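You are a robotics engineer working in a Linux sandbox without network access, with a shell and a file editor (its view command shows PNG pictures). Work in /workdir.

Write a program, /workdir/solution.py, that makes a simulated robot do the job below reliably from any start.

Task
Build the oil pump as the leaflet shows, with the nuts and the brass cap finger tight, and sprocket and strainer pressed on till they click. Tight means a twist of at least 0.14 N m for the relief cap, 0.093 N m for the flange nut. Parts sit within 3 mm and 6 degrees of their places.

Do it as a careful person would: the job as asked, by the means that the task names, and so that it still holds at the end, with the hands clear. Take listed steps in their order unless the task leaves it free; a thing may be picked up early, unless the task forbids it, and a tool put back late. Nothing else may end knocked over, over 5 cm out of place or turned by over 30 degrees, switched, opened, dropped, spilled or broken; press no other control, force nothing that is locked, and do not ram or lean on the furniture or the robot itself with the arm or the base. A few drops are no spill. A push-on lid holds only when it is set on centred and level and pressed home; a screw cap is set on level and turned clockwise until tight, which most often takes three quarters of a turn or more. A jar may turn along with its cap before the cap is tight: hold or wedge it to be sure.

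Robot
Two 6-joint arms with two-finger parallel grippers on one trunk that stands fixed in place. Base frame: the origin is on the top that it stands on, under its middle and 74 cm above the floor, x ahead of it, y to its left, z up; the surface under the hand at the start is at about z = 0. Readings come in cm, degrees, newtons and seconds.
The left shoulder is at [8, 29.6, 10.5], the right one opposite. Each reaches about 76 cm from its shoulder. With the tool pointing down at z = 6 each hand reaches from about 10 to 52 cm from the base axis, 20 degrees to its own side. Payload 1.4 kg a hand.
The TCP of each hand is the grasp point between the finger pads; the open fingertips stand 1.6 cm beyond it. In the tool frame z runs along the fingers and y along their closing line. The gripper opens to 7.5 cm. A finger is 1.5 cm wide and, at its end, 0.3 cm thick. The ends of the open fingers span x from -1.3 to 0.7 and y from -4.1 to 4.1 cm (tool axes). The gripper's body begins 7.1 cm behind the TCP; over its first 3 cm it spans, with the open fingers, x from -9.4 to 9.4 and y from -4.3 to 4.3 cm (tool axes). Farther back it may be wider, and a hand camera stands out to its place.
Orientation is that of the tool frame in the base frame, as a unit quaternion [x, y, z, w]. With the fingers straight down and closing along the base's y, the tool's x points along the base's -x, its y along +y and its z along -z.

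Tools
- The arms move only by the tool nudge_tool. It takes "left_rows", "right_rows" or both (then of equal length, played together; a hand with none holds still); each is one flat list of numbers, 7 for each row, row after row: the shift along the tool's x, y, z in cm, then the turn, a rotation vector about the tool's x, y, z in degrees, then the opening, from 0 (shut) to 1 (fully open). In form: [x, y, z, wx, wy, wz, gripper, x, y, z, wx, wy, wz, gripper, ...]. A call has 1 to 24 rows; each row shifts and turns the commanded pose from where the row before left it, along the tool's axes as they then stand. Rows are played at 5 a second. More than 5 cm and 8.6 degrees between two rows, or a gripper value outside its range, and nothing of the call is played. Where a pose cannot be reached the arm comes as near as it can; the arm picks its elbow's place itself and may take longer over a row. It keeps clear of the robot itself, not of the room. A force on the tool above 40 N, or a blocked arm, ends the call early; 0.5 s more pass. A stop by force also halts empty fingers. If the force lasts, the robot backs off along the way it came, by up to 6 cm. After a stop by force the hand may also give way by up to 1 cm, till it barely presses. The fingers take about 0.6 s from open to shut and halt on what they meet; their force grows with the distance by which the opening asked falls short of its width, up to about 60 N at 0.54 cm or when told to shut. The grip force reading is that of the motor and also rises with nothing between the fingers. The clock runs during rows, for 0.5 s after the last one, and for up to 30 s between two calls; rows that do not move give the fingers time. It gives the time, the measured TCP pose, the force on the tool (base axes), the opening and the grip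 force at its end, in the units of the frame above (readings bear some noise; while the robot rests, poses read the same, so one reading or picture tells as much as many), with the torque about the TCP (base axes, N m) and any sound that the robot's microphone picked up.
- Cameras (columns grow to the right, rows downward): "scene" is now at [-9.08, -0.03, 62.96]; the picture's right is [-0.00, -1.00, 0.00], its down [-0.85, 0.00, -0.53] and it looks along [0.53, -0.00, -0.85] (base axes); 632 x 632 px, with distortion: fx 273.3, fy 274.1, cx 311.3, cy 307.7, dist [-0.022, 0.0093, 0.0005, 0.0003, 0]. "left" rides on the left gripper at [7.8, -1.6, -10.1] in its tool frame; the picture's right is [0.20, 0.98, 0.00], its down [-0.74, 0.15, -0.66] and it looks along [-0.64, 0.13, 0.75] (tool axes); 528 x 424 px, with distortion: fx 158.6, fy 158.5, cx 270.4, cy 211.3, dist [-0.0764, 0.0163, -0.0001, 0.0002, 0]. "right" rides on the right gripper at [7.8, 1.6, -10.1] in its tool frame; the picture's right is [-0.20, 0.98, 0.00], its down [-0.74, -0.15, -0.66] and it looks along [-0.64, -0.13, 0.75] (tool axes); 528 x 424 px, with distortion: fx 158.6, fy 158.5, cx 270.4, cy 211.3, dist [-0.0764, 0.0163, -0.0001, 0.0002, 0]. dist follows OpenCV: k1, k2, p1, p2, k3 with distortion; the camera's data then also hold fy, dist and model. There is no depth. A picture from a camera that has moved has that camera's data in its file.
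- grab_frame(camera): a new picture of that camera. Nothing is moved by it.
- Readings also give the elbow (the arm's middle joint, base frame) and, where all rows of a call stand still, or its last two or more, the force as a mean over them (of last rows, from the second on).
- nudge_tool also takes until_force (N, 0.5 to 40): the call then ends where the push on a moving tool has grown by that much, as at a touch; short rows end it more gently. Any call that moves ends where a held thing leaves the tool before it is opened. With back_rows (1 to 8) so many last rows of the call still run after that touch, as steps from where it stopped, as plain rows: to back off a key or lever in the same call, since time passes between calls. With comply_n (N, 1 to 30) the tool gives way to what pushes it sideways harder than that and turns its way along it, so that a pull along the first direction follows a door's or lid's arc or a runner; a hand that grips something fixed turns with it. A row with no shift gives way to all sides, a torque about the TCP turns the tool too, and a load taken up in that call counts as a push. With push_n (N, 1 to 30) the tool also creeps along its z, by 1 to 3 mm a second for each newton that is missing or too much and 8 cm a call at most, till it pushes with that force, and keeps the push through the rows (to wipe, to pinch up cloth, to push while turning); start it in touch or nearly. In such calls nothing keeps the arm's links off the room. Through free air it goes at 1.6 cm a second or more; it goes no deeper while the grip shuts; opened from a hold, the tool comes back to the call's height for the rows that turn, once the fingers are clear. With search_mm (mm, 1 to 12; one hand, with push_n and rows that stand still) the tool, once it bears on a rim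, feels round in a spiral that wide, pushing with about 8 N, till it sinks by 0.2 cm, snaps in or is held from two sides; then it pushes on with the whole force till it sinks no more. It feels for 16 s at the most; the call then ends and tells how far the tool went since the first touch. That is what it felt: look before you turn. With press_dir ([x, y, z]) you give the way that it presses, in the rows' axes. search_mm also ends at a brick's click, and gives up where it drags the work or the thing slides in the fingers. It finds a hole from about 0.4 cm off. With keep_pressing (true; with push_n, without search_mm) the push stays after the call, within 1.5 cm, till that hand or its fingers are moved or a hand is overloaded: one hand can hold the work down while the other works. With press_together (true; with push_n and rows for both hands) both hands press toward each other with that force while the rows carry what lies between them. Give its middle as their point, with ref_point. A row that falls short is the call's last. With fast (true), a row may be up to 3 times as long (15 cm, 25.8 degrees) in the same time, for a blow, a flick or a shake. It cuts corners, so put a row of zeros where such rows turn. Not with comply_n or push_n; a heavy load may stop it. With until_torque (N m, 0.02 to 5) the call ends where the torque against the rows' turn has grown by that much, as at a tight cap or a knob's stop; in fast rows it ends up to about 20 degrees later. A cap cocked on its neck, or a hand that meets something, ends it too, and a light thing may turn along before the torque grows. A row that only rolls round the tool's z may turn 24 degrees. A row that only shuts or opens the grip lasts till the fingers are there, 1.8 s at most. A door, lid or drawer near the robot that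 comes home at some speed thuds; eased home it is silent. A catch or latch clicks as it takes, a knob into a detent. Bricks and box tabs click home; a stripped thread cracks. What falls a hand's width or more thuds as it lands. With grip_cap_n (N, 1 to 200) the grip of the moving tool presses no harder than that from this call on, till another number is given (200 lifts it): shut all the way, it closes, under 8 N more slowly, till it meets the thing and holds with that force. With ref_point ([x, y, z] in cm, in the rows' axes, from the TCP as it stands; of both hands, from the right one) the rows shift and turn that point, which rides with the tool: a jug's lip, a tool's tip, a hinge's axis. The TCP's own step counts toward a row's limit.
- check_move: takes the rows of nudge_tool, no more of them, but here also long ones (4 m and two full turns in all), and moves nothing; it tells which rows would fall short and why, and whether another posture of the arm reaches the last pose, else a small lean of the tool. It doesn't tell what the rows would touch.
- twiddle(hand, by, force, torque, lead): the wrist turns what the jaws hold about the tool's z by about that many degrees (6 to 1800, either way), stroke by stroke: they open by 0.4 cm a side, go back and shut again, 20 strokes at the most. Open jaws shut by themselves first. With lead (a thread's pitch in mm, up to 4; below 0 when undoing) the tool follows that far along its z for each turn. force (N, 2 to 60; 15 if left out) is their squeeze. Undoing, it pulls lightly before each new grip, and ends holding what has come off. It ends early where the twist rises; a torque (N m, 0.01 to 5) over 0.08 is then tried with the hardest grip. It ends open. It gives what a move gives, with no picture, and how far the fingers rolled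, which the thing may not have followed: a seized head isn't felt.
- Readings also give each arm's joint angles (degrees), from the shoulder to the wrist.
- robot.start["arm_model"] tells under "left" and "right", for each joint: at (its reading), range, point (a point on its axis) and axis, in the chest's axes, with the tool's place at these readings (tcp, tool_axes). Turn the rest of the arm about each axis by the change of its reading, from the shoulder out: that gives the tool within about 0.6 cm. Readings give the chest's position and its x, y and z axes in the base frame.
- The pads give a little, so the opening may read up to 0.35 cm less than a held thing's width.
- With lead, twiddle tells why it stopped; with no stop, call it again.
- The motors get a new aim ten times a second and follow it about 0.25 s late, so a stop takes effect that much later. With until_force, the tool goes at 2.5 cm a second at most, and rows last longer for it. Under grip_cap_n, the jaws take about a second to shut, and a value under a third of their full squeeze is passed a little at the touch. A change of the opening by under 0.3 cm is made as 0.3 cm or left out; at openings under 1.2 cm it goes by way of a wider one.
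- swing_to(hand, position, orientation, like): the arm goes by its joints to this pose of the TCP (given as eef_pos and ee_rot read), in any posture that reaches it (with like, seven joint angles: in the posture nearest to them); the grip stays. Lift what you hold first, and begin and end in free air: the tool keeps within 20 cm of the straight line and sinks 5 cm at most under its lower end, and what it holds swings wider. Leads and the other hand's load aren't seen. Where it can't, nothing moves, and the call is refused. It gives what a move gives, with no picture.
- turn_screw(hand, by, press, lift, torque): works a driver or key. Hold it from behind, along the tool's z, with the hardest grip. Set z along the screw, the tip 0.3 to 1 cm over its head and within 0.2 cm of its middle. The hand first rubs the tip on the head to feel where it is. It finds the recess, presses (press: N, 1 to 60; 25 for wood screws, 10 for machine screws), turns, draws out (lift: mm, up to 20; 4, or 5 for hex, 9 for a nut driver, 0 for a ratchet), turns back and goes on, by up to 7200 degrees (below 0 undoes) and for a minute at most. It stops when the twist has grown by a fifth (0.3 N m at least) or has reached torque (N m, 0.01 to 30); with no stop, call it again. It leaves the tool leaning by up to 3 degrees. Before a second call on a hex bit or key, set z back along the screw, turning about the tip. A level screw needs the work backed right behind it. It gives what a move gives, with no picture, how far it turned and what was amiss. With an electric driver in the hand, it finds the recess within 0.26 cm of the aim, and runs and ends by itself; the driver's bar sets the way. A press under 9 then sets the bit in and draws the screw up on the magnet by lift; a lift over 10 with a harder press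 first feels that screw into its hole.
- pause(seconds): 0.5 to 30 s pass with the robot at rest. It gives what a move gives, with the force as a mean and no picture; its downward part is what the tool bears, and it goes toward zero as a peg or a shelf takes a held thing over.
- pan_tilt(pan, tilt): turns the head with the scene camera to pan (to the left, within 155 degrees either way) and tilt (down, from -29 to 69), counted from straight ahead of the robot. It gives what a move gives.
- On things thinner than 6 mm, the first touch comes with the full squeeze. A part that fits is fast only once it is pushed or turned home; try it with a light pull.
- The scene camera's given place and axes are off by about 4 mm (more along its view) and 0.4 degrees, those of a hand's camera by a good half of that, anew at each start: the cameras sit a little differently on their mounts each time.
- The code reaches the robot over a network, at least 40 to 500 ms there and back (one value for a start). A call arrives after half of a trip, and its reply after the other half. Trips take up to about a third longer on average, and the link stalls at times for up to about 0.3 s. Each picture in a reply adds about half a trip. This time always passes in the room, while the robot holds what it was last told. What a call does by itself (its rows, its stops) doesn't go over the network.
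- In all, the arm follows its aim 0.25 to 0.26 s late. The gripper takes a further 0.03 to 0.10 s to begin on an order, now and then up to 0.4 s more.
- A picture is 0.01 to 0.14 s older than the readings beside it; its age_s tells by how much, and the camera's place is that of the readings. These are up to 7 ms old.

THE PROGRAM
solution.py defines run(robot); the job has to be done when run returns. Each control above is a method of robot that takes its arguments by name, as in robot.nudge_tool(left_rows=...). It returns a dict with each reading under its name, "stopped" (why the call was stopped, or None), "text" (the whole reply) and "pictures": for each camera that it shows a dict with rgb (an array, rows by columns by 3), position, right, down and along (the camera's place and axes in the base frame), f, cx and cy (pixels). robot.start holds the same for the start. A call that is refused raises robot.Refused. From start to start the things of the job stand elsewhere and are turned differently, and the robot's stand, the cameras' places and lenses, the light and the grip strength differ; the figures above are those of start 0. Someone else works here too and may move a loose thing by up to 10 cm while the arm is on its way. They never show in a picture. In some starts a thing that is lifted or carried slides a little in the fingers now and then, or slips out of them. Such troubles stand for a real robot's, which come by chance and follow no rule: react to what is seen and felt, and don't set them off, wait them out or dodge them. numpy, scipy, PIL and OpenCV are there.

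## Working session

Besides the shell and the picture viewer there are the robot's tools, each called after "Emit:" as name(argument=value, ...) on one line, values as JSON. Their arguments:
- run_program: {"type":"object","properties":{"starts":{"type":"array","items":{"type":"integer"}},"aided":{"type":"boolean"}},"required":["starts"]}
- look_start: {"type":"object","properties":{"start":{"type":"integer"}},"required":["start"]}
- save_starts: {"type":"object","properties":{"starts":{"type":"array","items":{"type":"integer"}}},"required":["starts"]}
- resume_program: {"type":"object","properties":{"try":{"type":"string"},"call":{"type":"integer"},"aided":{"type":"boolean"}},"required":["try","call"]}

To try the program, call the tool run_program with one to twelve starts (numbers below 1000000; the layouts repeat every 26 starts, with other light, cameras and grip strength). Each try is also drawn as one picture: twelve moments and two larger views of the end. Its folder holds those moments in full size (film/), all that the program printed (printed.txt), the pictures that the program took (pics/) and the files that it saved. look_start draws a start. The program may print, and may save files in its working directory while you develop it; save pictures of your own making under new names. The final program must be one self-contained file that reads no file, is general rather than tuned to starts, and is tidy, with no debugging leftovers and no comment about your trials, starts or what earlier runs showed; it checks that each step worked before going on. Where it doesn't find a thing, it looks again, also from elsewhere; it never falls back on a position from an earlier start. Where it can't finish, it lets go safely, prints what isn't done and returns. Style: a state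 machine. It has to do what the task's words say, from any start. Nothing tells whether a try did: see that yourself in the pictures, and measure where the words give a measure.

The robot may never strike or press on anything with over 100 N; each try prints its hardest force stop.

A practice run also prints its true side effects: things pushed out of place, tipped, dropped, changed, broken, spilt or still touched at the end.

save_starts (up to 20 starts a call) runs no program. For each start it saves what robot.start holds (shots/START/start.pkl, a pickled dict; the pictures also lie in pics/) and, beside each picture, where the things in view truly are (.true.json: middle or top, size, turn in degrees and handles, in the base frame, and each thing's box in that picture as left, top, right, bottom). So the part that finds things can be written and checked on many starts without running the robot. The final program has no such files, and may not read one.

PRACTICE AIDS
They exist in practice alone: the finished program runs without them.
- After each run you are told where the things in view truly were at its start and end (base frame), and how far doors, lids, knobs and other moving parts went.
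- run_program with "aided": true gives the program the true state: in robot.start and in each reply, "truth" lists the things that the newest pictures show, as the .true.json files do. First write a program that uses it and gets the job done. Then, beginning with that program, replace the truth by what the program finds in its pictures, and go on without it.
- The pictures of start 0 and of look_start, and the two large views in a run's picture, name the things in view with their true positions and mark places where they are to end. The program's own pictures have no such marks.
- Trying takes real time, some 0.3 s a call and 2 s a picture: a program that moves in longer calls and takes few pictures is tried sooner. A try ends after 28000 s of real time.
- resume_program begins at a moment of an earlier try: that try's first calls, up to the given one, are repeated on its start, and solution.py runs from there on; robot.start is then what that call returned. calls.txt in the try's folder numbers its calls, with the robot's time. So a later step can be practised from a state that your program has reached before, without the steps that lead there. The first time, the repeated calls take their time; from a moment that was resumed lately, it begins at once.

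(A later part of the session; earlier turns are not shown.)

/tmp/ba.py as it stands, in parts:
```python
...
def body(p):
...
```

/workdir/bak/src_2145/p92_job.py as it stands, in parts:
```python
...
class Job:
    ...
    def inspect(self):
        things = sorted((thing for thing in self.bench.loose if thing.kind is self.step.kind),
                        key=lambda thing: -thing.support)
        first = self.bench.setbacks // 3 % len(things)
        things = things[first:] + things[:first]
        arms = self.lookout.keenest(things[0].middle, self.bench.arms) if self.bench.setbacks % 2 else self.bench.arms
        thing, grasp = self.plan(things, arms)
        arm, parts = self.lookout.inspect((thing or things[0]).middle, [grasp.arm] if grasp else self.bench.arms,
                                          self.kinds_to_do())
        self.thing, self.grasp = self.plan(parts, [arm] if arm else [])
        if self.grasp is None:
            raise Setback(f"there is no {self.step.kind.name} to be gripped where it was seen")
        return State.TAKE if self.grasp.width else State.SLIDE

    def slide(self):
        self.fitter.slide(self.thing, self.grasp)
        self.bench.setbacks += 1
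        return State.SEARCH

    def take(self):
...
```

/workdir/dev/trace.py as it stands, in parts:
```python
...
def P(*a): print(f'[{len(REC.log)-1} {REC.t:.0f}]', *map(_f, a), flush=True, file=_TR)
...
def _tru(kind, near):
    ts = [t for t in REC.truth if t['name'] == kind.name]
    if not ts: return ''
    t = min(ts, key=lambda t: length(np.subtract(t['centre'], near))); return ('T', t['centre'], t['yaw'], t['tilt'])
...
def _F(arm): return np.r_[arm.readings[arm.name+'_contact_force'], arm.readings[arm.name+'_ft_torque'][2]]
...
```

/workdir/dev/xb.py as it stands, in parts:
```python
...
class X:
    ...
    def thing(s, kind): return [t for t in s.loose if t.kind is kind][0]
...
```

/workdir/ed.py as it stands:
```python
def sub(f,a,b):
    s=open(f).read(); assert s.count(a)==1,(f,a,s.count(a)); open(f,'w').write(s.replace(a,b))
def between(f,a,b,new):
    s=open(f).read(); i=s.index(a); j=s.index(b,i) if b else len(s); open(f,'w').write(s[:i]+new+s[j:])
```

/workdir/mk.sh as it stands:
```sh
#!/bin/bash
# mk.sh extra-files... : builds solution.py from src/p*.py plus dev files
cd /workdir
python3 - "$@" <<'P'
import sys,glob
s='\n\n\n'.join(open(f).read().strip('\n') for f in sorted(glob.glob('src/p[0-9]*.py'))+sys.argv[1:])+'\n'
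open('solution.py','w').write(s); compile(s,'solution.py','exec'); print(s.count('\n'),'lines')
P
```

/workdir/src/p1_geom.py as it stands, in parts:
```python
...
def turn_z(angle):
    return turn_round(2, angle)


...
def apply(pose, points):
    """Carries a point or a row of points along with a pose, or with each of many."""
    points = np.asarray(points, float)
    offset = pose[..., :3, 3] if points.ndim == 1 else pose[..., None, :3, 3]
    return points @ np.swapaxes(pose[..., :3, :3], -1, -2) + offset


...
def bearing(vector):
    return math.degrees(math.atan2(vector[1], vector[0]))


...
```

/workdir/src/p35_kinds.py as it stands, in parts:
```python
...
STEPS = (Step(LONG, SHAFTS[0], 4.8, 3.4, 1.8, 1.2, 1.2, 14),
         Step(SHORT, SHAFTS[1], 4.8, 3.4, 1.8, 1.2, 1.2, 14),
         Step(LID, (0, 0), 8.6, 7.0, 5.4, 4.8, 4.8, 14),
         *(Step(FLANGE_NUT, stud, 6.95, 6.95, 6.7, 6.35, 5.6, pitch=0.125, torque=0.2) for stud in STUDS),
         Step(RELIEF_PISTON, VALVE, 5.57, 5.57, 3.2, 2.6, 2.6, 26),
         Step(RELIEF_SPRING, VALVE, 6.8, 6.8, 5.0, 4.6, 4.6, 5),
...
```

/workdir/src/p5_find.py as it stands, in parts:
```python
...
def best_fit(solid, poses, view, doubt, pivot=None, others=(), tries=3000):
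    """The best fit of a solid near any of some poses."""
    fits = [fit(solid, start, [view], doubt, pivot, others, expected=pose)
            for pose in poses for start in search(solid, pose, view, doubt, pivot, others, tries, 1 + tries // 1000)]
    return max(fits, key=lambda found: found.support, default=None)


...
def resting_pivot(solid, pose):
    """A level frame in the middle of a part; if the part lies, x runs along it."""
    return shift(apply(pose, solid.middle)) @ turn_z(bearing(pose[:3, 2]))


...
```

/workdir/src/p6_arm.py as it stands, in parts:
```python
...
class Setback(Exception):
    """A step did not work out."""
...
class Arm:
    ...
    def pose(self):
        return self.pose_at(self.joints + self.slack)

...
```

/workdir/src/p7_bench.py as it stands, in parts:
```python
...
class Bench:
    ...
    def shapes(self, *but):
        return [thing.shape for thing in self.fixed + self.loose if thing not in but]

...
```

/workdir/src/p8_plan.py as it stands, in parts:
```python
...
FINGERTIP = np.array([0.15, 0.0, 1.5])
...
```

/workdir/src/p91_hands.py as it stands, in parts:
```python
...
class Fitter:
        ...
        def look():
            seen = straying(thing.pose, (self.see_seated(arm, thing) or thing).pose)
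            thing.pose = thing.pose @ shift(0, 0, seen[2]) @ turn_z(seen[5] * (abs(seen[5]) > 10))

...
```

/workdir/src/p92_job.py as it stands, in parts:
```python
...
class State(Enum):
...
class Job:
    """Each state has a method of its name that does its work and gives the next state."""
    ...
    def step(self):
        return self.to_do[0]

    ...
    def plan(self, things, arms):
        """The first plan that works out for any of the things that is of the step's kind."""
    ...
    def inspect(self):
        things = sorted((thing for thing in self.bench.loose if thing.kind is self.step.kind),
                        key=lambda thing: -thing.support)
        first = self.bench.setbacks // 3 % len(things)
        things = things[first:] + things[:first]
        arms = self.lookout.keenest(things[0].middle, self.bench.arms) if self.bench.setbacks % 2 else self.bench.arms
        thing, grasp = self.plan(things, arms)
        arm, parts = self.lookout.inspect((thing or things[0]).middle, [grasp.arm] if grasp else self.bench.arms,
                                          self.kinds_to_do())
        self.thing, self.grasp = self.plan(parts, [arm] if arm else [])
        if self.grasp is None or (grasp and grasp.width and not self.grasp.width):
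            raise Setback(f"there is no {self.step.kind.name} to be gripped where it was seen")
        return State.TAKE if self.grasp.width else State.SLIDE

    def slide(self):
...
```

Emit:
run_program(starts=[1024,1025,1026,1027,1028,1029,1030,1031,1032,1033,1034,1035])

```text
start 1024: the program ran to its end; ended at 1306 s after 1161 calls; force stops 0; side effects: none; picture: runs/041_start1024/film.png
truly, at the start (base frame, cm): long shaft gear middle [30.6, 0.8, 3.7], turned 60.0 degrees; short shaft gear middle [35.8, 22.2, 1.8], turned 88.0 degrees; pump cover middle [27.1, 12.7, 1.1], turned -179.0 degrees; relief piston middle [48.4, -41.9, 2.1], turned -59.0 degrees; relief spring middle [41.0, -20.8, 1.3], turned 171.0 degrees; flange nut middle [29.6, -21.1, 0.6], turned 173.0 degrees; flange nut middle [50.3, -37.0, 0.6], turned 166.0 degrees; flange nut middle [47.2, -21.8, 0.6], turned 111.0 degrees; relief cap middle [22.3, -22.6, 1.5], turned 29.0 degrees; drive sprocket middle [50.0, 20.8, 0.7], turned 136.0 degrees; oil strainer middle [37.3, 37.0, 1.6], turned 105.0 degrees; leaflet middle [70.0, 1.4, 13.3], turned -86.0 degrees; white grease can middle [73.0, 57.0, 9.7], turned -89.0 degrees; white grease can cap middle [73.0, 57.0, 18.7], turned -89.0 degrees
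truly, at the end (base frame, cm): long shaft gear middle [39.0, -3.4, 4.9], turned 45.0 degrees; pump cover middle [39.0, -4.0, 5.9], turned -90.0 degrees; flange nut middle [39.0, 0.2, 6.2], turned -159.0 degrees; flange nut middle [42.5, -7.4, 6.2], turned -163.0 degrees; flange nut middle [35.5, -7.4, 6.2], turned 137.0 degrees; relief cap middle [39.0, -12.2, 6.3], turned 75.0 degrees; drive sprocket middle [39.0, -3.4, 7.8], turned 105.0 degrees; oil strainer middle [45.0, -2.6, 7.0], turned 100.0 degrees
The pump is built.

start 1025: the program ran to its end; ended at 1718 s after 1068 calls; force stops 0; side effects: none; picture: runs/041_start1025/film.png
truly, at the start (base frame, cm): long shaft gear middle [38.3, 41.8, 3.7], turned 145.0 degrees; short shaft gear middle [26.3, 51.1, 2.4], turned -134.0 degrees; pump cover middle [7.6, 52.8, 1.1], turned -110.0 degrees; relief piston middle [20.0, 17.7, 2.1], turned -122.0 degrees; relief spring middle [23.8, 16.6, 1.3], turned -111.0 degrees; flange nut middle [38.7, 34.9, 0.6], turned -51.0 degrees; flange nut middle [7.2, 14.1, 0.6], turned -167.0 degrees; flange nut middle [42.7, 23.0, 0.6], turned -110.0 degrees; relief cap middle [33.5, 24.5, 1.5], turned -145.0 degrees; drive sprocket middle [37.1, 55.4, 0.7], turned 45.0 degrees; oil strainer middle [6.4, 76.4, 1.6], turned 116.0 degrees; engine oil bottle middle [58.0, -20.0, 10.2], turned -89.0 degrees; leaflet middle [53.3, 48.4, 13.3], turned -88.0 degrees
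truly, at the end (base frame, cm): long shaft gear middle [24.0, 41.6, 4.9], turned 168.0 degrees; short shaft gear middle [24.0, 38.4, 3.6], turned -148.0 degrees; pump cover middle [24.0, 41.0, 5.9], turned -90.0 degrees; flange nut middle [27.5, 37.6, 6.2], turned -119.0 degrees; flange nut middle [24.0, 45.2, 6.2], turned -81.0 degrees; flange nut middle [20.5, 37.6, 6.2], turned -43.0 degrees; relief cap middle [24.0, 32.8, 6.3], turned -105.0 degrees; drive sprocket middle [24.0, 41.6, 7.8], turned 40.0 degrees; oil strainer middle [30.0, 42.4, 7.0], turned -74.0 degrees; leaflet middle [53.3, 48.4, 13.3], turned -88.0 degrees; engine oil bottle middle [58.0, -20.0, 10.2], turned -89.0 degrees
Setback in PRESS: a move of the left arm fell short
The pump is built.

start 1026: the program ran to its end; ended at 1427 s after 1323 calls; force stops 0; side effects: none; picture: runs/041_start1026/film.png
truly, at the start (base frame, cm): long shaft gear middle [22.7, 36.6, 3.7], turned 77.0 degrees; short shaft gear middle [40.7, 18.1, 2.4], turned -125.0 degrees; pump cover middle [21.0, 19.6, 1.1], turned 51.0 degrees; relief piston middle [29.6, -4.9, 2.1], turned -158.0 degrees; relief spring middle [34.0, -37.9, 1.3], turned -53.0 degrees; flange nut middle [51.5, 0.8, 0.6], turned -133.0 degrees; flange nut middle [15.3, 1.6, 0.6], turned -58.0 degrees; flange nut middle [23.6, -14.2, 0.6], turned 127.0 degrees; relief cap middle [44.6, -34.5, 1.5], turned 13.0 degrees; drive sprocket middle [51.7, 25.8, 0.7], turned -80.0 degrees; oil strainer middle [21.4, -1.3, 1.6], turned -111.0 degrees; leaflet middle [68.4, -1.5, 13.3], turned -91.0 degrees; engine oil bottle middle [73.0, -55.0, 10.2], turned -89.0 degrees
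truly, at the end (base frame, cm): pump cover middle [39.0, 6.1, 5.9], turned -90.0 degrees; flange nut middle [35.5, 2.6, 6.2], turned -153.0 degrees; flange nut middle [42.5, 2.6, 6.2], turned -23.0 degrees; flange nut middle [39.0, 10.2, 6.2], turned 139.0 degrees; relief cap middle [39.0, -2.2, 6.3], turned 31.0 degrees; drive sprocket middle [39.0, 6.6, 7.8], turned -100.0 degrees; oil strainer middle [45.0, 7.4, 7.0], turned -85.0 degrees
The pump is built.

start 1027: the program ran to its end; ended at 1480 s after 1137 calls; force stops 0; side effects: none; picture: runs/041_start1027/film.png
truly, at the start (base frame, cm): long shaft gear middle [24.5, 80.4, 3.7], turned 78.0 degrees; pump cover middle [10.9, 49.8, 1.1], turned 39.0 degrees; relief piston middle [4.7, 16.4, 2.1], turned 151.0 degrees; relief spring middle [16.2, 13.7, 1.3], turned 177.0 degrees; flange nut middle [17.9, 29.1, 0.6], turned 14.0 degrees; flange nut middle [26.2, 14.2, 0.6], turned 108.0 degrees; flange nut middle [24.9, 6.0, 0.6], turned 101.0 degrees; relief cap middle [20.1, 0.5, 1.5], turned -42.0 degrees; drive sprocket middle [21.9, 69.6, 0.7], turned -104.0 degrees; oil strainer middle [9.2, 64.2, 1.6], turned 35.0 degrees; leaflet middle [49.8, 50.4, 13.3], turned -77.0 degrees; engine oil bottle middle [63.0, -20.0, 10.2], turned -89.0 degrees
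truly, at the end (base frame, cm): long shaft gear middle [29.0, 41.6, 4.9], turned 35.0 degrees; pump cover middle [29.0, 41.0, 5.9], turned -90.0 degrees; flange nut middle [25.5, 37.6, 6.2], turned 20.0 degrees; flange nut middle [29.0, 45.2, 6.2], turned 156.0 degrees; flange nut middle [32.5, 37.6, 6.2], turned 134.0 degrees; relief cap middle [29.0, 32.8, 6.3], turned -2.0 degrees; drive sprocket middle [29.0, 41.6, 7.8], turned -150.0 degrees; oil strainer middle [35.0, 42.4, 7.0], turned -91.0 degrees; leaflet middle [49.8, 50.4, 13.3], turned -77.0 degrees; engine oil bottle middle [63.0, -20.0, 10.2], turned -89.0 degrees
Setback in INSPECT: there is no flange nut to be gripped where it was seen
The pump is built.

start 1028: the program ran to its end; ended at 1291 s after 1102 calls; force stops 0; side effects: none; picture: runs/041_start1028/film.png
truly, at the start (base frame, cm): long shaft gear middle [26.2, 78.3, 3.7], turned 175.0 degrees; short shaft gear middle [44.8, 32.8, 2.4], turned 126.0 degrees; pump cover middle [18.3, 50.3, 1.1], turned 134.0 degrees; relief piston middle [43.4, 21.7, 2.1], turned -14.0 degrees; relief spring middle [34.0, 12.7, 1.3], turned -164.0 degrees; flange nut middle [31.8, 3.8, 0.6], turned 57.0 degrees; flange nut middle [54.0, 2.5, 0.6], turned 4.0 degrees; flange nut middle [46.3, -3.3, 0.6], turned 30.0 degrees; relief cap middle [26.2, 18.4, 1.5], turned 18.0 degrees; drive sprocket middle [44.3, 62.8, 0.7], turned -106.0 degrees; oil strainer middle [14.3, 21.4, 1.6], turned 174.0 degrees; leaflet middle [63.4, 30.0, 13.3], turned -83.0 degrees; engine oil bottle middle [68.0, -25.0, 10.2], turned -89.0 degrees
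truly, at the end (base frame, cm): long shaft gear middle [34.0, 36.6, 4.9], turned 126.0 degrees; pump cover middle [34.0, 36.0, 5.9], turned -91.0 degrees; flange nut middle [37.5, 32.6, 6.2], turned 106.0 degrees; flange nut middle [34.0, 40.2, 6.2], turned 68.0 degrees; flange nut middle [30.5, 32.6, 6.2], turned 50.0 degrees; relief cap middle [34.0, 27.8, 6.3], turned 40.0 degrees; drive sprocket middle [34.0, 36.6, 7.8], turned -120.0 degrees; oil strainer middle [40.0, 37.4, 7.0], turned 126.0 degrees; leaflet middle [63.4, 30.0, 13.3], turned -83.0 degrees; engine oil bottle middle [68.0, -25.0, 10.2], turned -89.0 degrees
The pump is built.

start 1029: the program ran to its end; ended at 1417 s after 1039 calls; force stops 0; side effects: none; picture: runs/041_start1029/film.png
truly, at the start (base frame, cm): long shaft gear middle [20.8, 78.0, 3.7], turned -57.0 degrees; short shaft gear middle [53.3, 53.4, 2.4], turned -136.0 degrees; pump cover middle [23.1, 44.0, 1.1], turned 77.0 degrees; relief piston middle [23.1, 15.7, 2.1], turned -15.0 degrees; relief spring middle [49.7, 15.7, 1.3], turned 106.0 degrees; flange nut middle [51.1, 11.0, 0.6], turned -179.0 degrees; flange nut middle [55.0, 26.8, 0.6], turned 9.0 degrees; flange nut middle [42.7, 19.5, 0.6], turned -46.0 degrees; relief cap middle [29.8, 5.1, 1.5], turned 158.0 degrees; drive sprocket middle [35.8, 50.4, 0.7], turned 76.0 degrees; oil strainer middle [8.9, 55.5, 1.6], turned 179.0 degrees; engine oil bottle middle [73.0, -25.0, 10.2], turned -89.0 degrees
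truly, at the end (base frame, cm): long shaft gear middle [39.0, 36.6, 4.9], turned -117.0 degrees; pump cover middle [39.0, 36.0, 5.9], turned -91.0 degrees; flange nut middle [42.5, 32.6, 6.2], turned 170.0 degrees; flange nut middle [39.0, 40.2, 6.2], turned 8.0 degrees; flange nut middle [35.5, 32.6, 6.2], turned -86.0 degrees; relief cap middle [39.0, 27.8, 6.3], turned 165.0 degrees; drive sprocket middle [39.0, 36.6, 7.8], turned 51.0 degrees; oil strainer middle [45.0, 37.4, 7.0], turned 162.0 degrees
The pump is built.

start 1030: the program ran to its end; ended at 1457 s after 1251 calls; force stops 0; side effects: none; picture: runs/041_start1030/film.png
truly, at the start (base frame, cm): long shaft gear middle [52.9, 31.4, 3.7], turned -152.0 degrees; short shaft gear middle [20.6, 20.3, 2.4], turned -13.0 degrees; pump cover middle [19.3, -5.3, 1.1], turned -146.0 degrees; relief piston middle [51.3, 0.0, 2.1], turned 177.0 degrees; relief spring middle [43.2, -19.4, 1.3], turned -116.0 degrees; flange nut middle [56.2, -38.9, 0.6], turned -115.0 degrees; flange nut middle [28.5, -20.9, 0.6], turned 90.0 degrees; flange nut middle [29.3, -16.2, 0.6], turned -84.0 degrees; relief cap middle [50.9, -24.4, 1.5], turned 52.0 degrees; drive sprocket middle [35.6, 30.8, 0.7], turned -178.0 degrees; oil strainer middle [55.4, 15.7, 1.6], turned -142.0 degrees; leaflet middle [68.6, -6.4, 13.3], turned -89.0 degrees; white grease can middle [73.0, 57.0, 9.7], turned -89.0 degrees; white grease can cap middle [73.0, 57.0, 18.7], turned -89.0 degrees
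truly, at the end (base frame, cm): long shaft gear middle [39.0, -3.4, 4.9], turned 149.0 degrees; pump cover middle [39.0, -4.0, 5.9], turned -90.0 degrees; flange nut middle [35.5, -7.4, 6.2], turned -106.0 degrees; flange nut middle [42.5, -7.4, 6.2], turned 96.0 degrees; flange nut middle [39.0, 0.2, 6.2], turned -70.0 degrees; relief cap middle [39.0, -12.2, 6.3], turned 91.0 degrees; drive sprocket middle [39.0, -3.4, 7.8], turned 135.0 degrees; oil strainer middle [45.0, -2.6, 7.0], turned -79.0 degrees
The pump is built.

start 1031: the program ran to its end; ended at 1788 s after 1478 calls; force stops 0; side effects: none; picture: runs/041_start1031/film.png
truly, at the start (base frame, cm): long shaft gear middle [49.7, 7.5, 3.7], turned 45.0 degrees; short shaft gear middle [59.2, 37.6, 2.4], turned -110.0 degrees; pump cover middle [18.8, 8.9, 1.1], turned 125.0 degrees; relief piston middle [52.5, -35.9, 2.1], turned -74.0 degrees; relief spring middle [27.5, -11.3, 1.3], turned 155.0 degrees; flange nut middle [22.0, -4.8, 0.6], turned 52.0 degrees; flange nut middle [32.3, -10.3, 0.6], turned 176.0 degrees; flange nut middle [52.2, -15.9, 0.6], turned -15.0 degrees; relief cap middle [36.9, -29.6, 1.5], turned 107.0 degrees; drive sprocket middle [33.0, 30.2, 0.7], turned 140.0 degrees; oil strainer middle [48.2, 33.3, 1.6], turned 149.0 degrees; leaflet middle [68.7, 0.4, 13.3], turned -91.0 degrees; engine oil bottle middle [73.0, -55.0, 10.2], turned -89.0 degrees
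truly, at the end (base frame, cm): long shaft gear middle [39.0, 6.6, 4.9], turned 31.0 degrees; pump cover middle [39.0, 6.0, 5.9], turned -90.0 degrees; flange nut middle [42.5, 2.6, 6.2], turned 96.0 degrees; flange nut middle [35.5, 2.6, 6.2], turned -179.0 degrees; flange nut middle [39.0, 10.2, 6.2], turned 68.0 degrees; relief cap middle [39.0, -2.2, 6.3], turned 165.0 degrees; drive sprocket middle [39.0, 6.6, 7.8], turned 95.0 degrees; oil strainer middle [45.0, 7.4, 7.0], turned -94.0 degrees
Setback in SET_IN: the relief spring does not go in
The pump is built.

start 1032: the program ran to its end; ended at 1933 s after 1284 calls; force stops 0; side effects: none; picture: runs/041_start1032/film.png
truly, at the start (base frame, cm): long shaft gear middle [32.1, 63.0, 3.7], turned 164.0 degrees; short shaft gear middle [35.6, 59.6, 1.8], turned -88.0 degrees; pump cover middle [52.7, 58.5, 1.1], turned -83.0 degrees; relief piston middle [17.4, 28.0, 2.1], turned 150.0 degrees; relief spring middle [29.6, 19.3, 1.3], turned -113.0 degrees; flange nut middle [24.5, 7.2, 0.6], turned -141.0 degrees; flange nut middle [21.1, 12.8, 0.6], turned -111.0 degrees; flange nut middle [40.9, 18.6, 0.6], turned -56.0 degrees; relief cap middle [49.9, 12.4, 1.5], turned -140.0 degrees; drive sprocket middle [21.8, 75.2, 0.7], turned 137.0 degrees; oil strainer middle [25.9, 39.3, 1.6], turned 149.0 degrees; engine oil bottle middle [73.0, -20.0, 10.2], turned -89.0 degrees; leaflet middle [70.8, 47.6, 13.3], turned -91.0 degrees
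truly, at the end (base frame, cm): long shaft gear middle [39.0, 41.6, 4.9], turned 147.0 degrees; pump cover middle [39.0, 41.0, 5.9], turned -90.0 degrees; flange nut middle [42.5, 37.6, 6.2], turned -74.0 degrees; flange nut middle [39.0, 45.2, 6.2], turned -51.0 degrees; flange nut middle [35.5, 37.6, 6.2], turned -73.0 degrees; relief cap middle [39.0, 32.8, 6.3], turned -120.0 degrees; drive sprocket middle [39.0, 41.6, 7.8], turned 90.0 degrees; oil strainer middle [45.0, 42.4, 7.0], turned -169.0 degrees
Setback in INSPECT: there is no flange nut to be gripped where it was seen
The pump is built.

start 1033: the program ran to its end; ended at 2054 s after 1451 calls; force stops 0; side effects: none; picture: runs/041_start1033/film.png
truly, at the start (base frame, cm): long shaft gear middle [36.2, 71.1, 3.7], turned 72.0 degrees; short shaft gear middle [34.5, 65.3, 2.4], turned -180.0 degrees; pump cover middle [22.7, 41.5, 1.1], turned -71.0 degrees; relief piston middle [47.7, 14.6, 2.1], turned 126.0 degrees; relief spring middle [37.5, 17.4, 1.3], turned 105.0 degrees; flange nut middle [41.0, 22.6, 0.6], turned 147.0 degrees; flange nut middle [33.7, 18.8, 0.6], turned -124.0 degrees; flange nut middle [21.2, 20.7, 0.6], turned -33.0 degrees; relief cap middle [36.8, 3.2, 1.5], turned -163.0 degrees; drive sprocket middle [59.2, 73.4, 0.7], turned 172.0 degrees; oil strainer middle [25.7, 56.2, 1.6], turned -120.0 degrees; leaflet middle [63.3, 30.4, 13.3], turned -84.0 degrees; engine oil bottle middle [73.0, -20.0, 10.2], turned -89.0 degrees
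truly, at the end (base frame, cm): long shaft gear middle [39.0, 41.6, 4.9], turned 96.0 degrees; pump cover middle [39.0, 41.0, 5.9], turned -90.0 degrees; flange nut middle [35.5, 37.6, 6.2], turned 110.0 degrees; flange nut middle [42.5, 37.6, 6.2], turned -115.0 degrees; flange nut middle [39.0, 45.2, 6.2], turned 64.0 degrees; relief cap middle [39.0, 32.8, 6.3], turned -141.0 degrees; drive sprocket middle [39.0, 41.6, 7.8], turned 137.0 degrees; oil strainer middle [45.0, 42.4, 7.0], turned 155.0 degrees; leaflet middle [63.3, 30.4, 13.3], turned -84.0 degrees
Setback in SET_IN: stopped in row 6 (left hand): the held thing left the tool; the commanded pose is now the measured one
Setback in INSPECT: there is no drive sprocket to be gripped where it was seen
Setback in INSPECT: there is no drive sprocket to be gripped where it was seen
Setback in INSPECT: there is no drive sprocket to be gripped where it was seen
Setback in INSPECT: there is no drive sprocket to be gripped where it was seen
The pump is built.

start 1034: the program ran to its end; ended at 1799 s after 1366 calls; force stops 0; side effects: none; picture: runs/041_start1034/film.png
truly, at the start (base frame, cm): long shaft gear middle [31.7, 34.4, 3.7], turned -74.0 degrees; short shaft gear middle [24.3, 37.3, 2.4], turned 132.0 degrees; pump cover middle [19.4, 19.8, 1.1], turned -38.0 degrees; relief piston middle [36.4, 18.5, 2.1], turned -113.0 degrees; relief spring middle [45.8, -31.0, 1.3], turned 124.0 degrees; flange nut middle [21.0, -3.2, 0.6], turned -4.0 degrees; flange nut middle [23.4, -13.3, 0.6], turned 97.0 degrees; flange nut middle [37.2, -9.8, 0.6], turned -109.0 degrees; relief cap middle [50.1, -20.1, 1.5], turned -7.0 degrees; drive sprocket middle [49.3, 24.4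, 0.7], turned 164.0 degrees; oil strainer middle [51.3, 11.5, 1.6], turned 60.0 degrees; leaflet middle [68.5, -1.9, 13.3], turned -96.0 degrees; engine oil bottle middle [73.0, -55.0, 10.2], turned -89.0 degrees
truly, at the end (base frame, cm): long shaft gear middle [39.0, 6.6, 4.9], turned -124.0 degrees; pump cover middle [39.1, 6.0, 5.9], turned -90.0 degrees; flange nut middle [42.5, 2.6, 6.2], turned 33.0 degrees; flange nut middle [39.0, 10.2, 6.2], turned 110.0 degrees; flange nut middle [35.5, 2.6, 6.2], turned -133.0 degrees; relief cap middle [39.0, -2.2, 6.3], turned 45.0 degrees; drive sprocket middle [39.0, 6.6, 7.8], turned 145.0 degrees; oil strainer middle [45.0, 7.4, 7.0], turned -177.0 degrees
Setback in SET_IN: stopped in row 5 (left hand): the held thing left the tool; the commanded pose is now the measured one
The pump is built.

start 1035: the program ran to its end; ended at 1751 s after 1271 calls; force stops 0; side effects: none; picture: runs/041_start1035/film.png
truly, at the start (base frame, cm): long shaft gear middle [48.5, 55.5, 3.7], turned 130.0 degrees; short shaft gear middle [29.6, 76.1, 2.4], turned 109.0 degrees; pump cover middle [22.6, 49.9, 1.1], turned -147.0 degrees; relief piston middle [45.1, 6.0, 2.1], turned 69.0 degrees; relief spring middle [49.4, 35.3, 1.3], turned 179.0 degrees; flange nut middle [49.2, 16.6, 0.6], turned -105.0 degrees; flange nut middle [26.9, 5.6, 0.6], turned 74.0 degrees; flange nut middle [15.1, 10.9, 0.6], turned 77.0 degrees; relief cap middle [22.1, 1.7, 1.5], turned 153.0 degrees; drive sprocket middle [18.9, 73.9, 0.7], turned -173.0 degrees; oil strainer middle [15.3, 24.0, 1.6], turned -178.0 degrees; leaflet middle [63.8, 27.6, 13.3], turned -88.0 degrees; engine oil bottle middle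 [68.0, -25.0, 10.2], turned -89.0 degrees
truly, at the end (base frame, cm): long shaft gear middle [34.0, 36.6, 4.9], turned 121.0 degrees; short shaft gear middle [34.0, 33.4, 3.6], turned 39.0 degrees; pump cover middle [34.0, 36.0, 5.9], turned -91.0 degrees; flange nut middle [34.0, 40.2, 6.2], turned -54.0 degrees; flange nut middle [37.5, 32.6, 6.2], turned 107.0 degrees; flange nut middle [30.5, 32.6, 6.2], turned 109.0 degrees; relief cap middle [34.0, 27.8, 6.3], turned -145.0 degrees; drive sprocket middle [34.0, 36.6, 7.8], turned 136.0 degrees; oil strainer middle [40.0, 37.4, 7.0], turned -115.0 degrees; leaflet middle [63.8, 27.6, 13.3], turned -88.0 degrees; engine oil bottle middle [68.0, -25.0, 10.2], turned -89.0 degrees
The pump is built.
```

```bash
cd /workdir; cat dev/only.py; grep -n "def touch_points" -A16 src/p8_plan.py; grep -n "FINGERTIP\b" src/*.py | head -3; grep -n "SLIDING_WAY" src/*.py | head -2; grep -l "slid \[5[89]" runs/0[23]*/trace.txt; grep -n "^SPROCKET\|^DRIVE" -A4 src/p3*.py | cut -c1-170
```

```text
_ready = Job.get_ready
def _ready2(j):
    r = _ready(j)
    j.to_do = [STEPS[2], STEPS[3], STEPS[4], STEPS[5]] if j.bench.body.pose[1, 3] < 20 else [STEPS[0], STEPS[2], STEPS[9]]
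    return r
Job.get_ready = _ready2
185:def touch_points(thing):
186-    """Where fingertips get a purchase on top of a thing: in the mouths of its widest bores, or else over its holds."""
187-    bores = [layer for layer, _ in thing.solid.layers if layer.hole and not 20 < tilt_of(thing.pose) < 160]
188-    spots = [(*bore_.outline.mean(0), 0) for bore_ in bores if np.ptp(bore_.outline[:, 1]) > 1]
189-    for spot in apply(thing.pose, spots or [(hold.offset, 0, hold.height) for hold in thing.kind.holds]):
190-        near = [z for x, y, z in apply(thing.pose, thing.solid.points) if math.dist((x, y), spot[:2]) < 1.2]
191-        yield np.array([*spot[:2], max(near, default=spot[2])])
192-
193-
194-def choose_slide(bench, thing, arms):
195-    """A touch of the shut fingers' tips on top of a thing that slides it to where a hand can grip it; or None."""
196-    leans, rolls = combinations(np.arange(0, 71, 5), (0, 90, -90))
197-    ways = np.c_[circle(SLIDING_WAY, corners=16), np.zeros(16)]
198-    for way in sorted(ways, key=lambda way: length(thing.middle + way - HANDOVER)):
199-        slides = shift(np.linspace(0, way, 8))
200-        target = slides[-1] @ thing.pose
201-        room = bench.room_at(apply(slides, thing.balls()[:, :3]), thing).min(1)
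src/p8_plan.py:9:FINGERTIP = np.array([0.15, 0.0, 1.5])
src/p8_plan.py:208:                     @ turn_y(-leans) @ POINTING_DOWN @ turn_z(rolls) @ shift(-FINGERTIP))
src/p91_hands.py:42:                arm.bear_down(FINGERTIP, SLIDING_FORCE + min(self.bench.setbacks, 5))
src/p8_plan.py:10:SLIDING_WAY = 7.0
src/p8_plan.py:197:    ways = np.c_[circle(SLIDING_WAY, corners=16), np.zeros(16)]
runs/020_start71/trace.txt
runs/023_start71/trace.txt
runs/030_start97/trace.txt
runs/034_start123/trace.txt
src/p30_models.py:60:SPROCKET = Solid([Layer(toothed(18, ((2.33, 0.255), (2.7, 0.055))), 0, 0.38, shows=(FAINT, CLEAR, HIDDEN)),
src/p30_models.py-61-                  Layer(circle(1.08), 0.38, 1.4), bore(circle(0.55), 0, 1.4)])
src/p30_models.py-62-STRAINER = Solid(turned(((0, 0.66), (0.15, 0.81), (1.5, 0.81), (1.5, 1.08), (1.75, 1.08), (1.75, 0.81), (5.47, 0.81),
src/p30_models.py-63-                         (6.5, 2.4), (7.4, 2.4))))
src/p30_models.py-64-
--
src/p35_kinds.py:63:DRIVE = Kind("drive sprocket", SPROCKET, 20, (0, 180), (Hold(1.1, 2.16),), lean=40)
src/p35_kinds.py-64-FILTER = Kind("oil strainer", STRAINER, 0, (76, 88, 180), (Hold(6.95, 4.8), Hold(3.4, 1.6, -2)), lean=55)
src/p35_kinds.py-65-GEARS = (LONG, SHORT)
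src/p35_kinds.py-66-KINDS = (*GEARS, LID, FLANGE_NUT, RELIEF_PISTON, RELIEF_SPRING, RELIEF_CAP, DRIVE, FILTER)
src/p35_kinds.py-67-
```

View /workdir/runs/041_start1033/film.png

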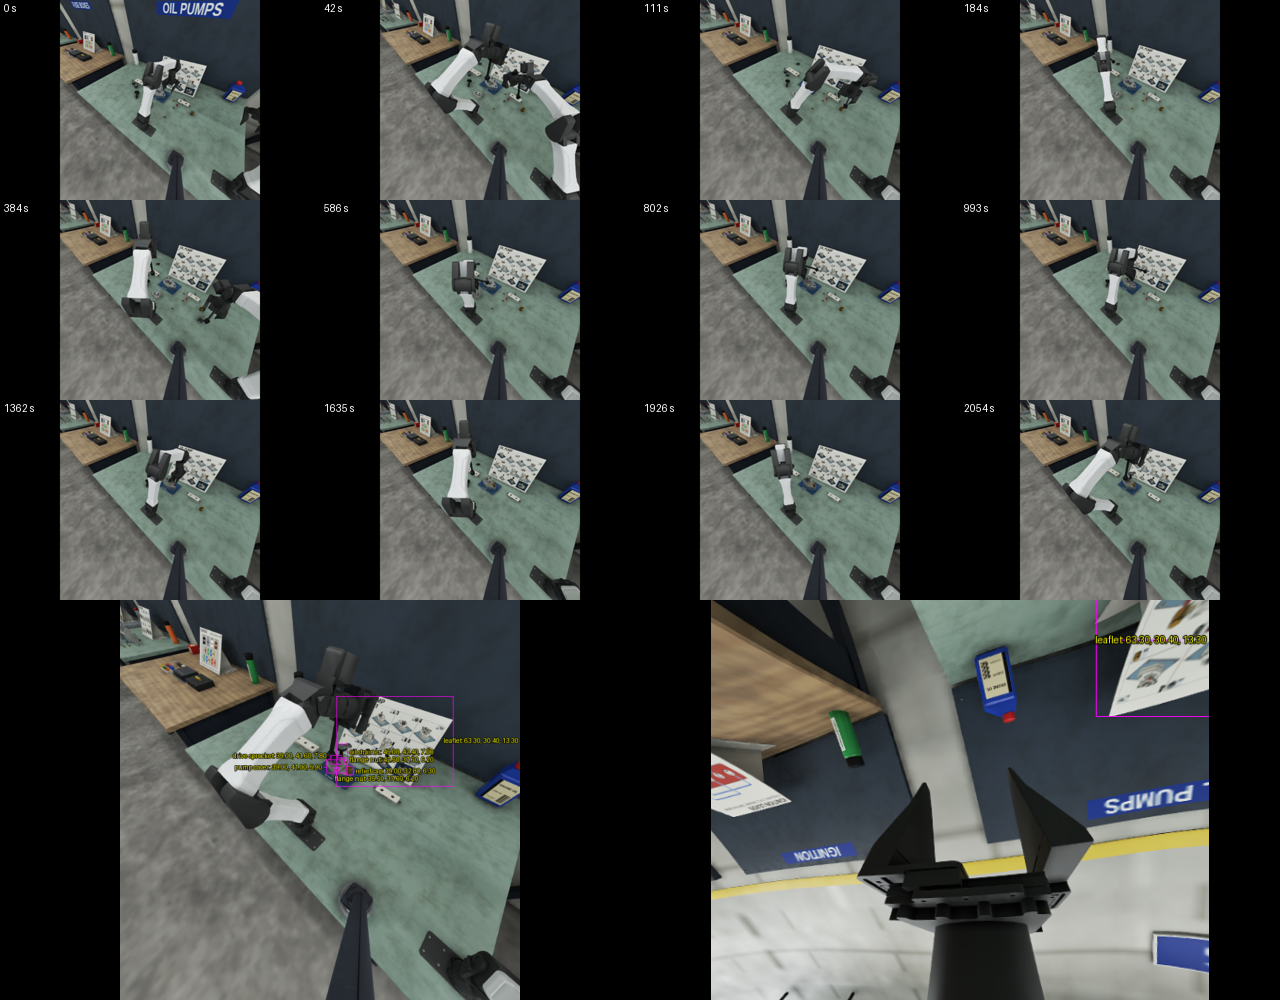

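```bash
cd /workdir && python3 - <<'P'
from ed import sub
f='src/p92_job.py'
sub(f, """        if self.grasp is None or (grasp and grasp.width and not self.grasp.width):
            raise Setback(f"there is no {self.step.kind.name} to be gripped where it was seen")
        return State.TAKE if self.grasp.width else State.SLIDE
""", """        if self.grasp is None:
            raise Setback(f"there is no {self.step.kind.name} to be gripped where it was seen")
        if self.grasp.width:
            return State.TAKE
        _, grasp = self.plan(parts, [other for other in self.bench.arms if other is not arm])
        if grasp and grasp.width:
            raise Setback(f"only the other hand can grip the {self.step.kind.name}")
        return State.SLIDE
""")
P
cat > dev/slides.py <<'P'
_ready = Job.get_ready
def _ready2(j):
    r = _ready(j)
    j.to_do = list(STEPS[2:]) if j.bench.body.pose[1, 3] < 20 else [STEPS[8]] + list(STEPS[:8]) + [STEPS[9]]
    if j.bench.body.pose[1, 3] < 20: j.to_do += STEPS[:2]
    return r
Job.get_ready = _ready2
Job.take = lambda j: State.FINISH
_slide0 = Fitter.slide
def _slide(s, thing, touch):
    arm = touch.arm; mv = Arm.move
    def move(a, *p, **k):
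        if k.get('pace') == 0.5:
            def where(tag, guess):
                v = a.look(); f = best_fit(thing.solid, [guess], v, (.6, .6, .4, 1, 1, 5), resting_pivot(thing.solid, guess), s.bench.shapes(thing))
                spot = apply(f.pose @ touch.tool, FINGERTIP)
                P('   TIP', tag, round(f.support, 2), f.count, (apply(a.pose, FINGERTIP) - spot) @ turn_z(bearing(a.pose[:3, 2]))[:3, :3], 'tipz', apply(a.pose, FINGERTIP)[2], 'lag', (a.pose - a.goal)[:3, 3], _F(a), _tru(thing.kind, thing.middle))
            where('down', thing.pose)
            mv(a, *p, **k)
            P('   END', apply(a.pose, FINGERTIP)[2], 'lag', (a.pose - a.goal)[:3, 3], _F(a))
            a.look()
        else: mv(a, *p, **k)
    Arm.move = move
    try: _slide0(s, thing, touch)
    finally: Arm.move = mv
Fitter.slide = _slide
P
./mk.sh dev/trace.py dev/slides.py
```

```text
2715 lines
```

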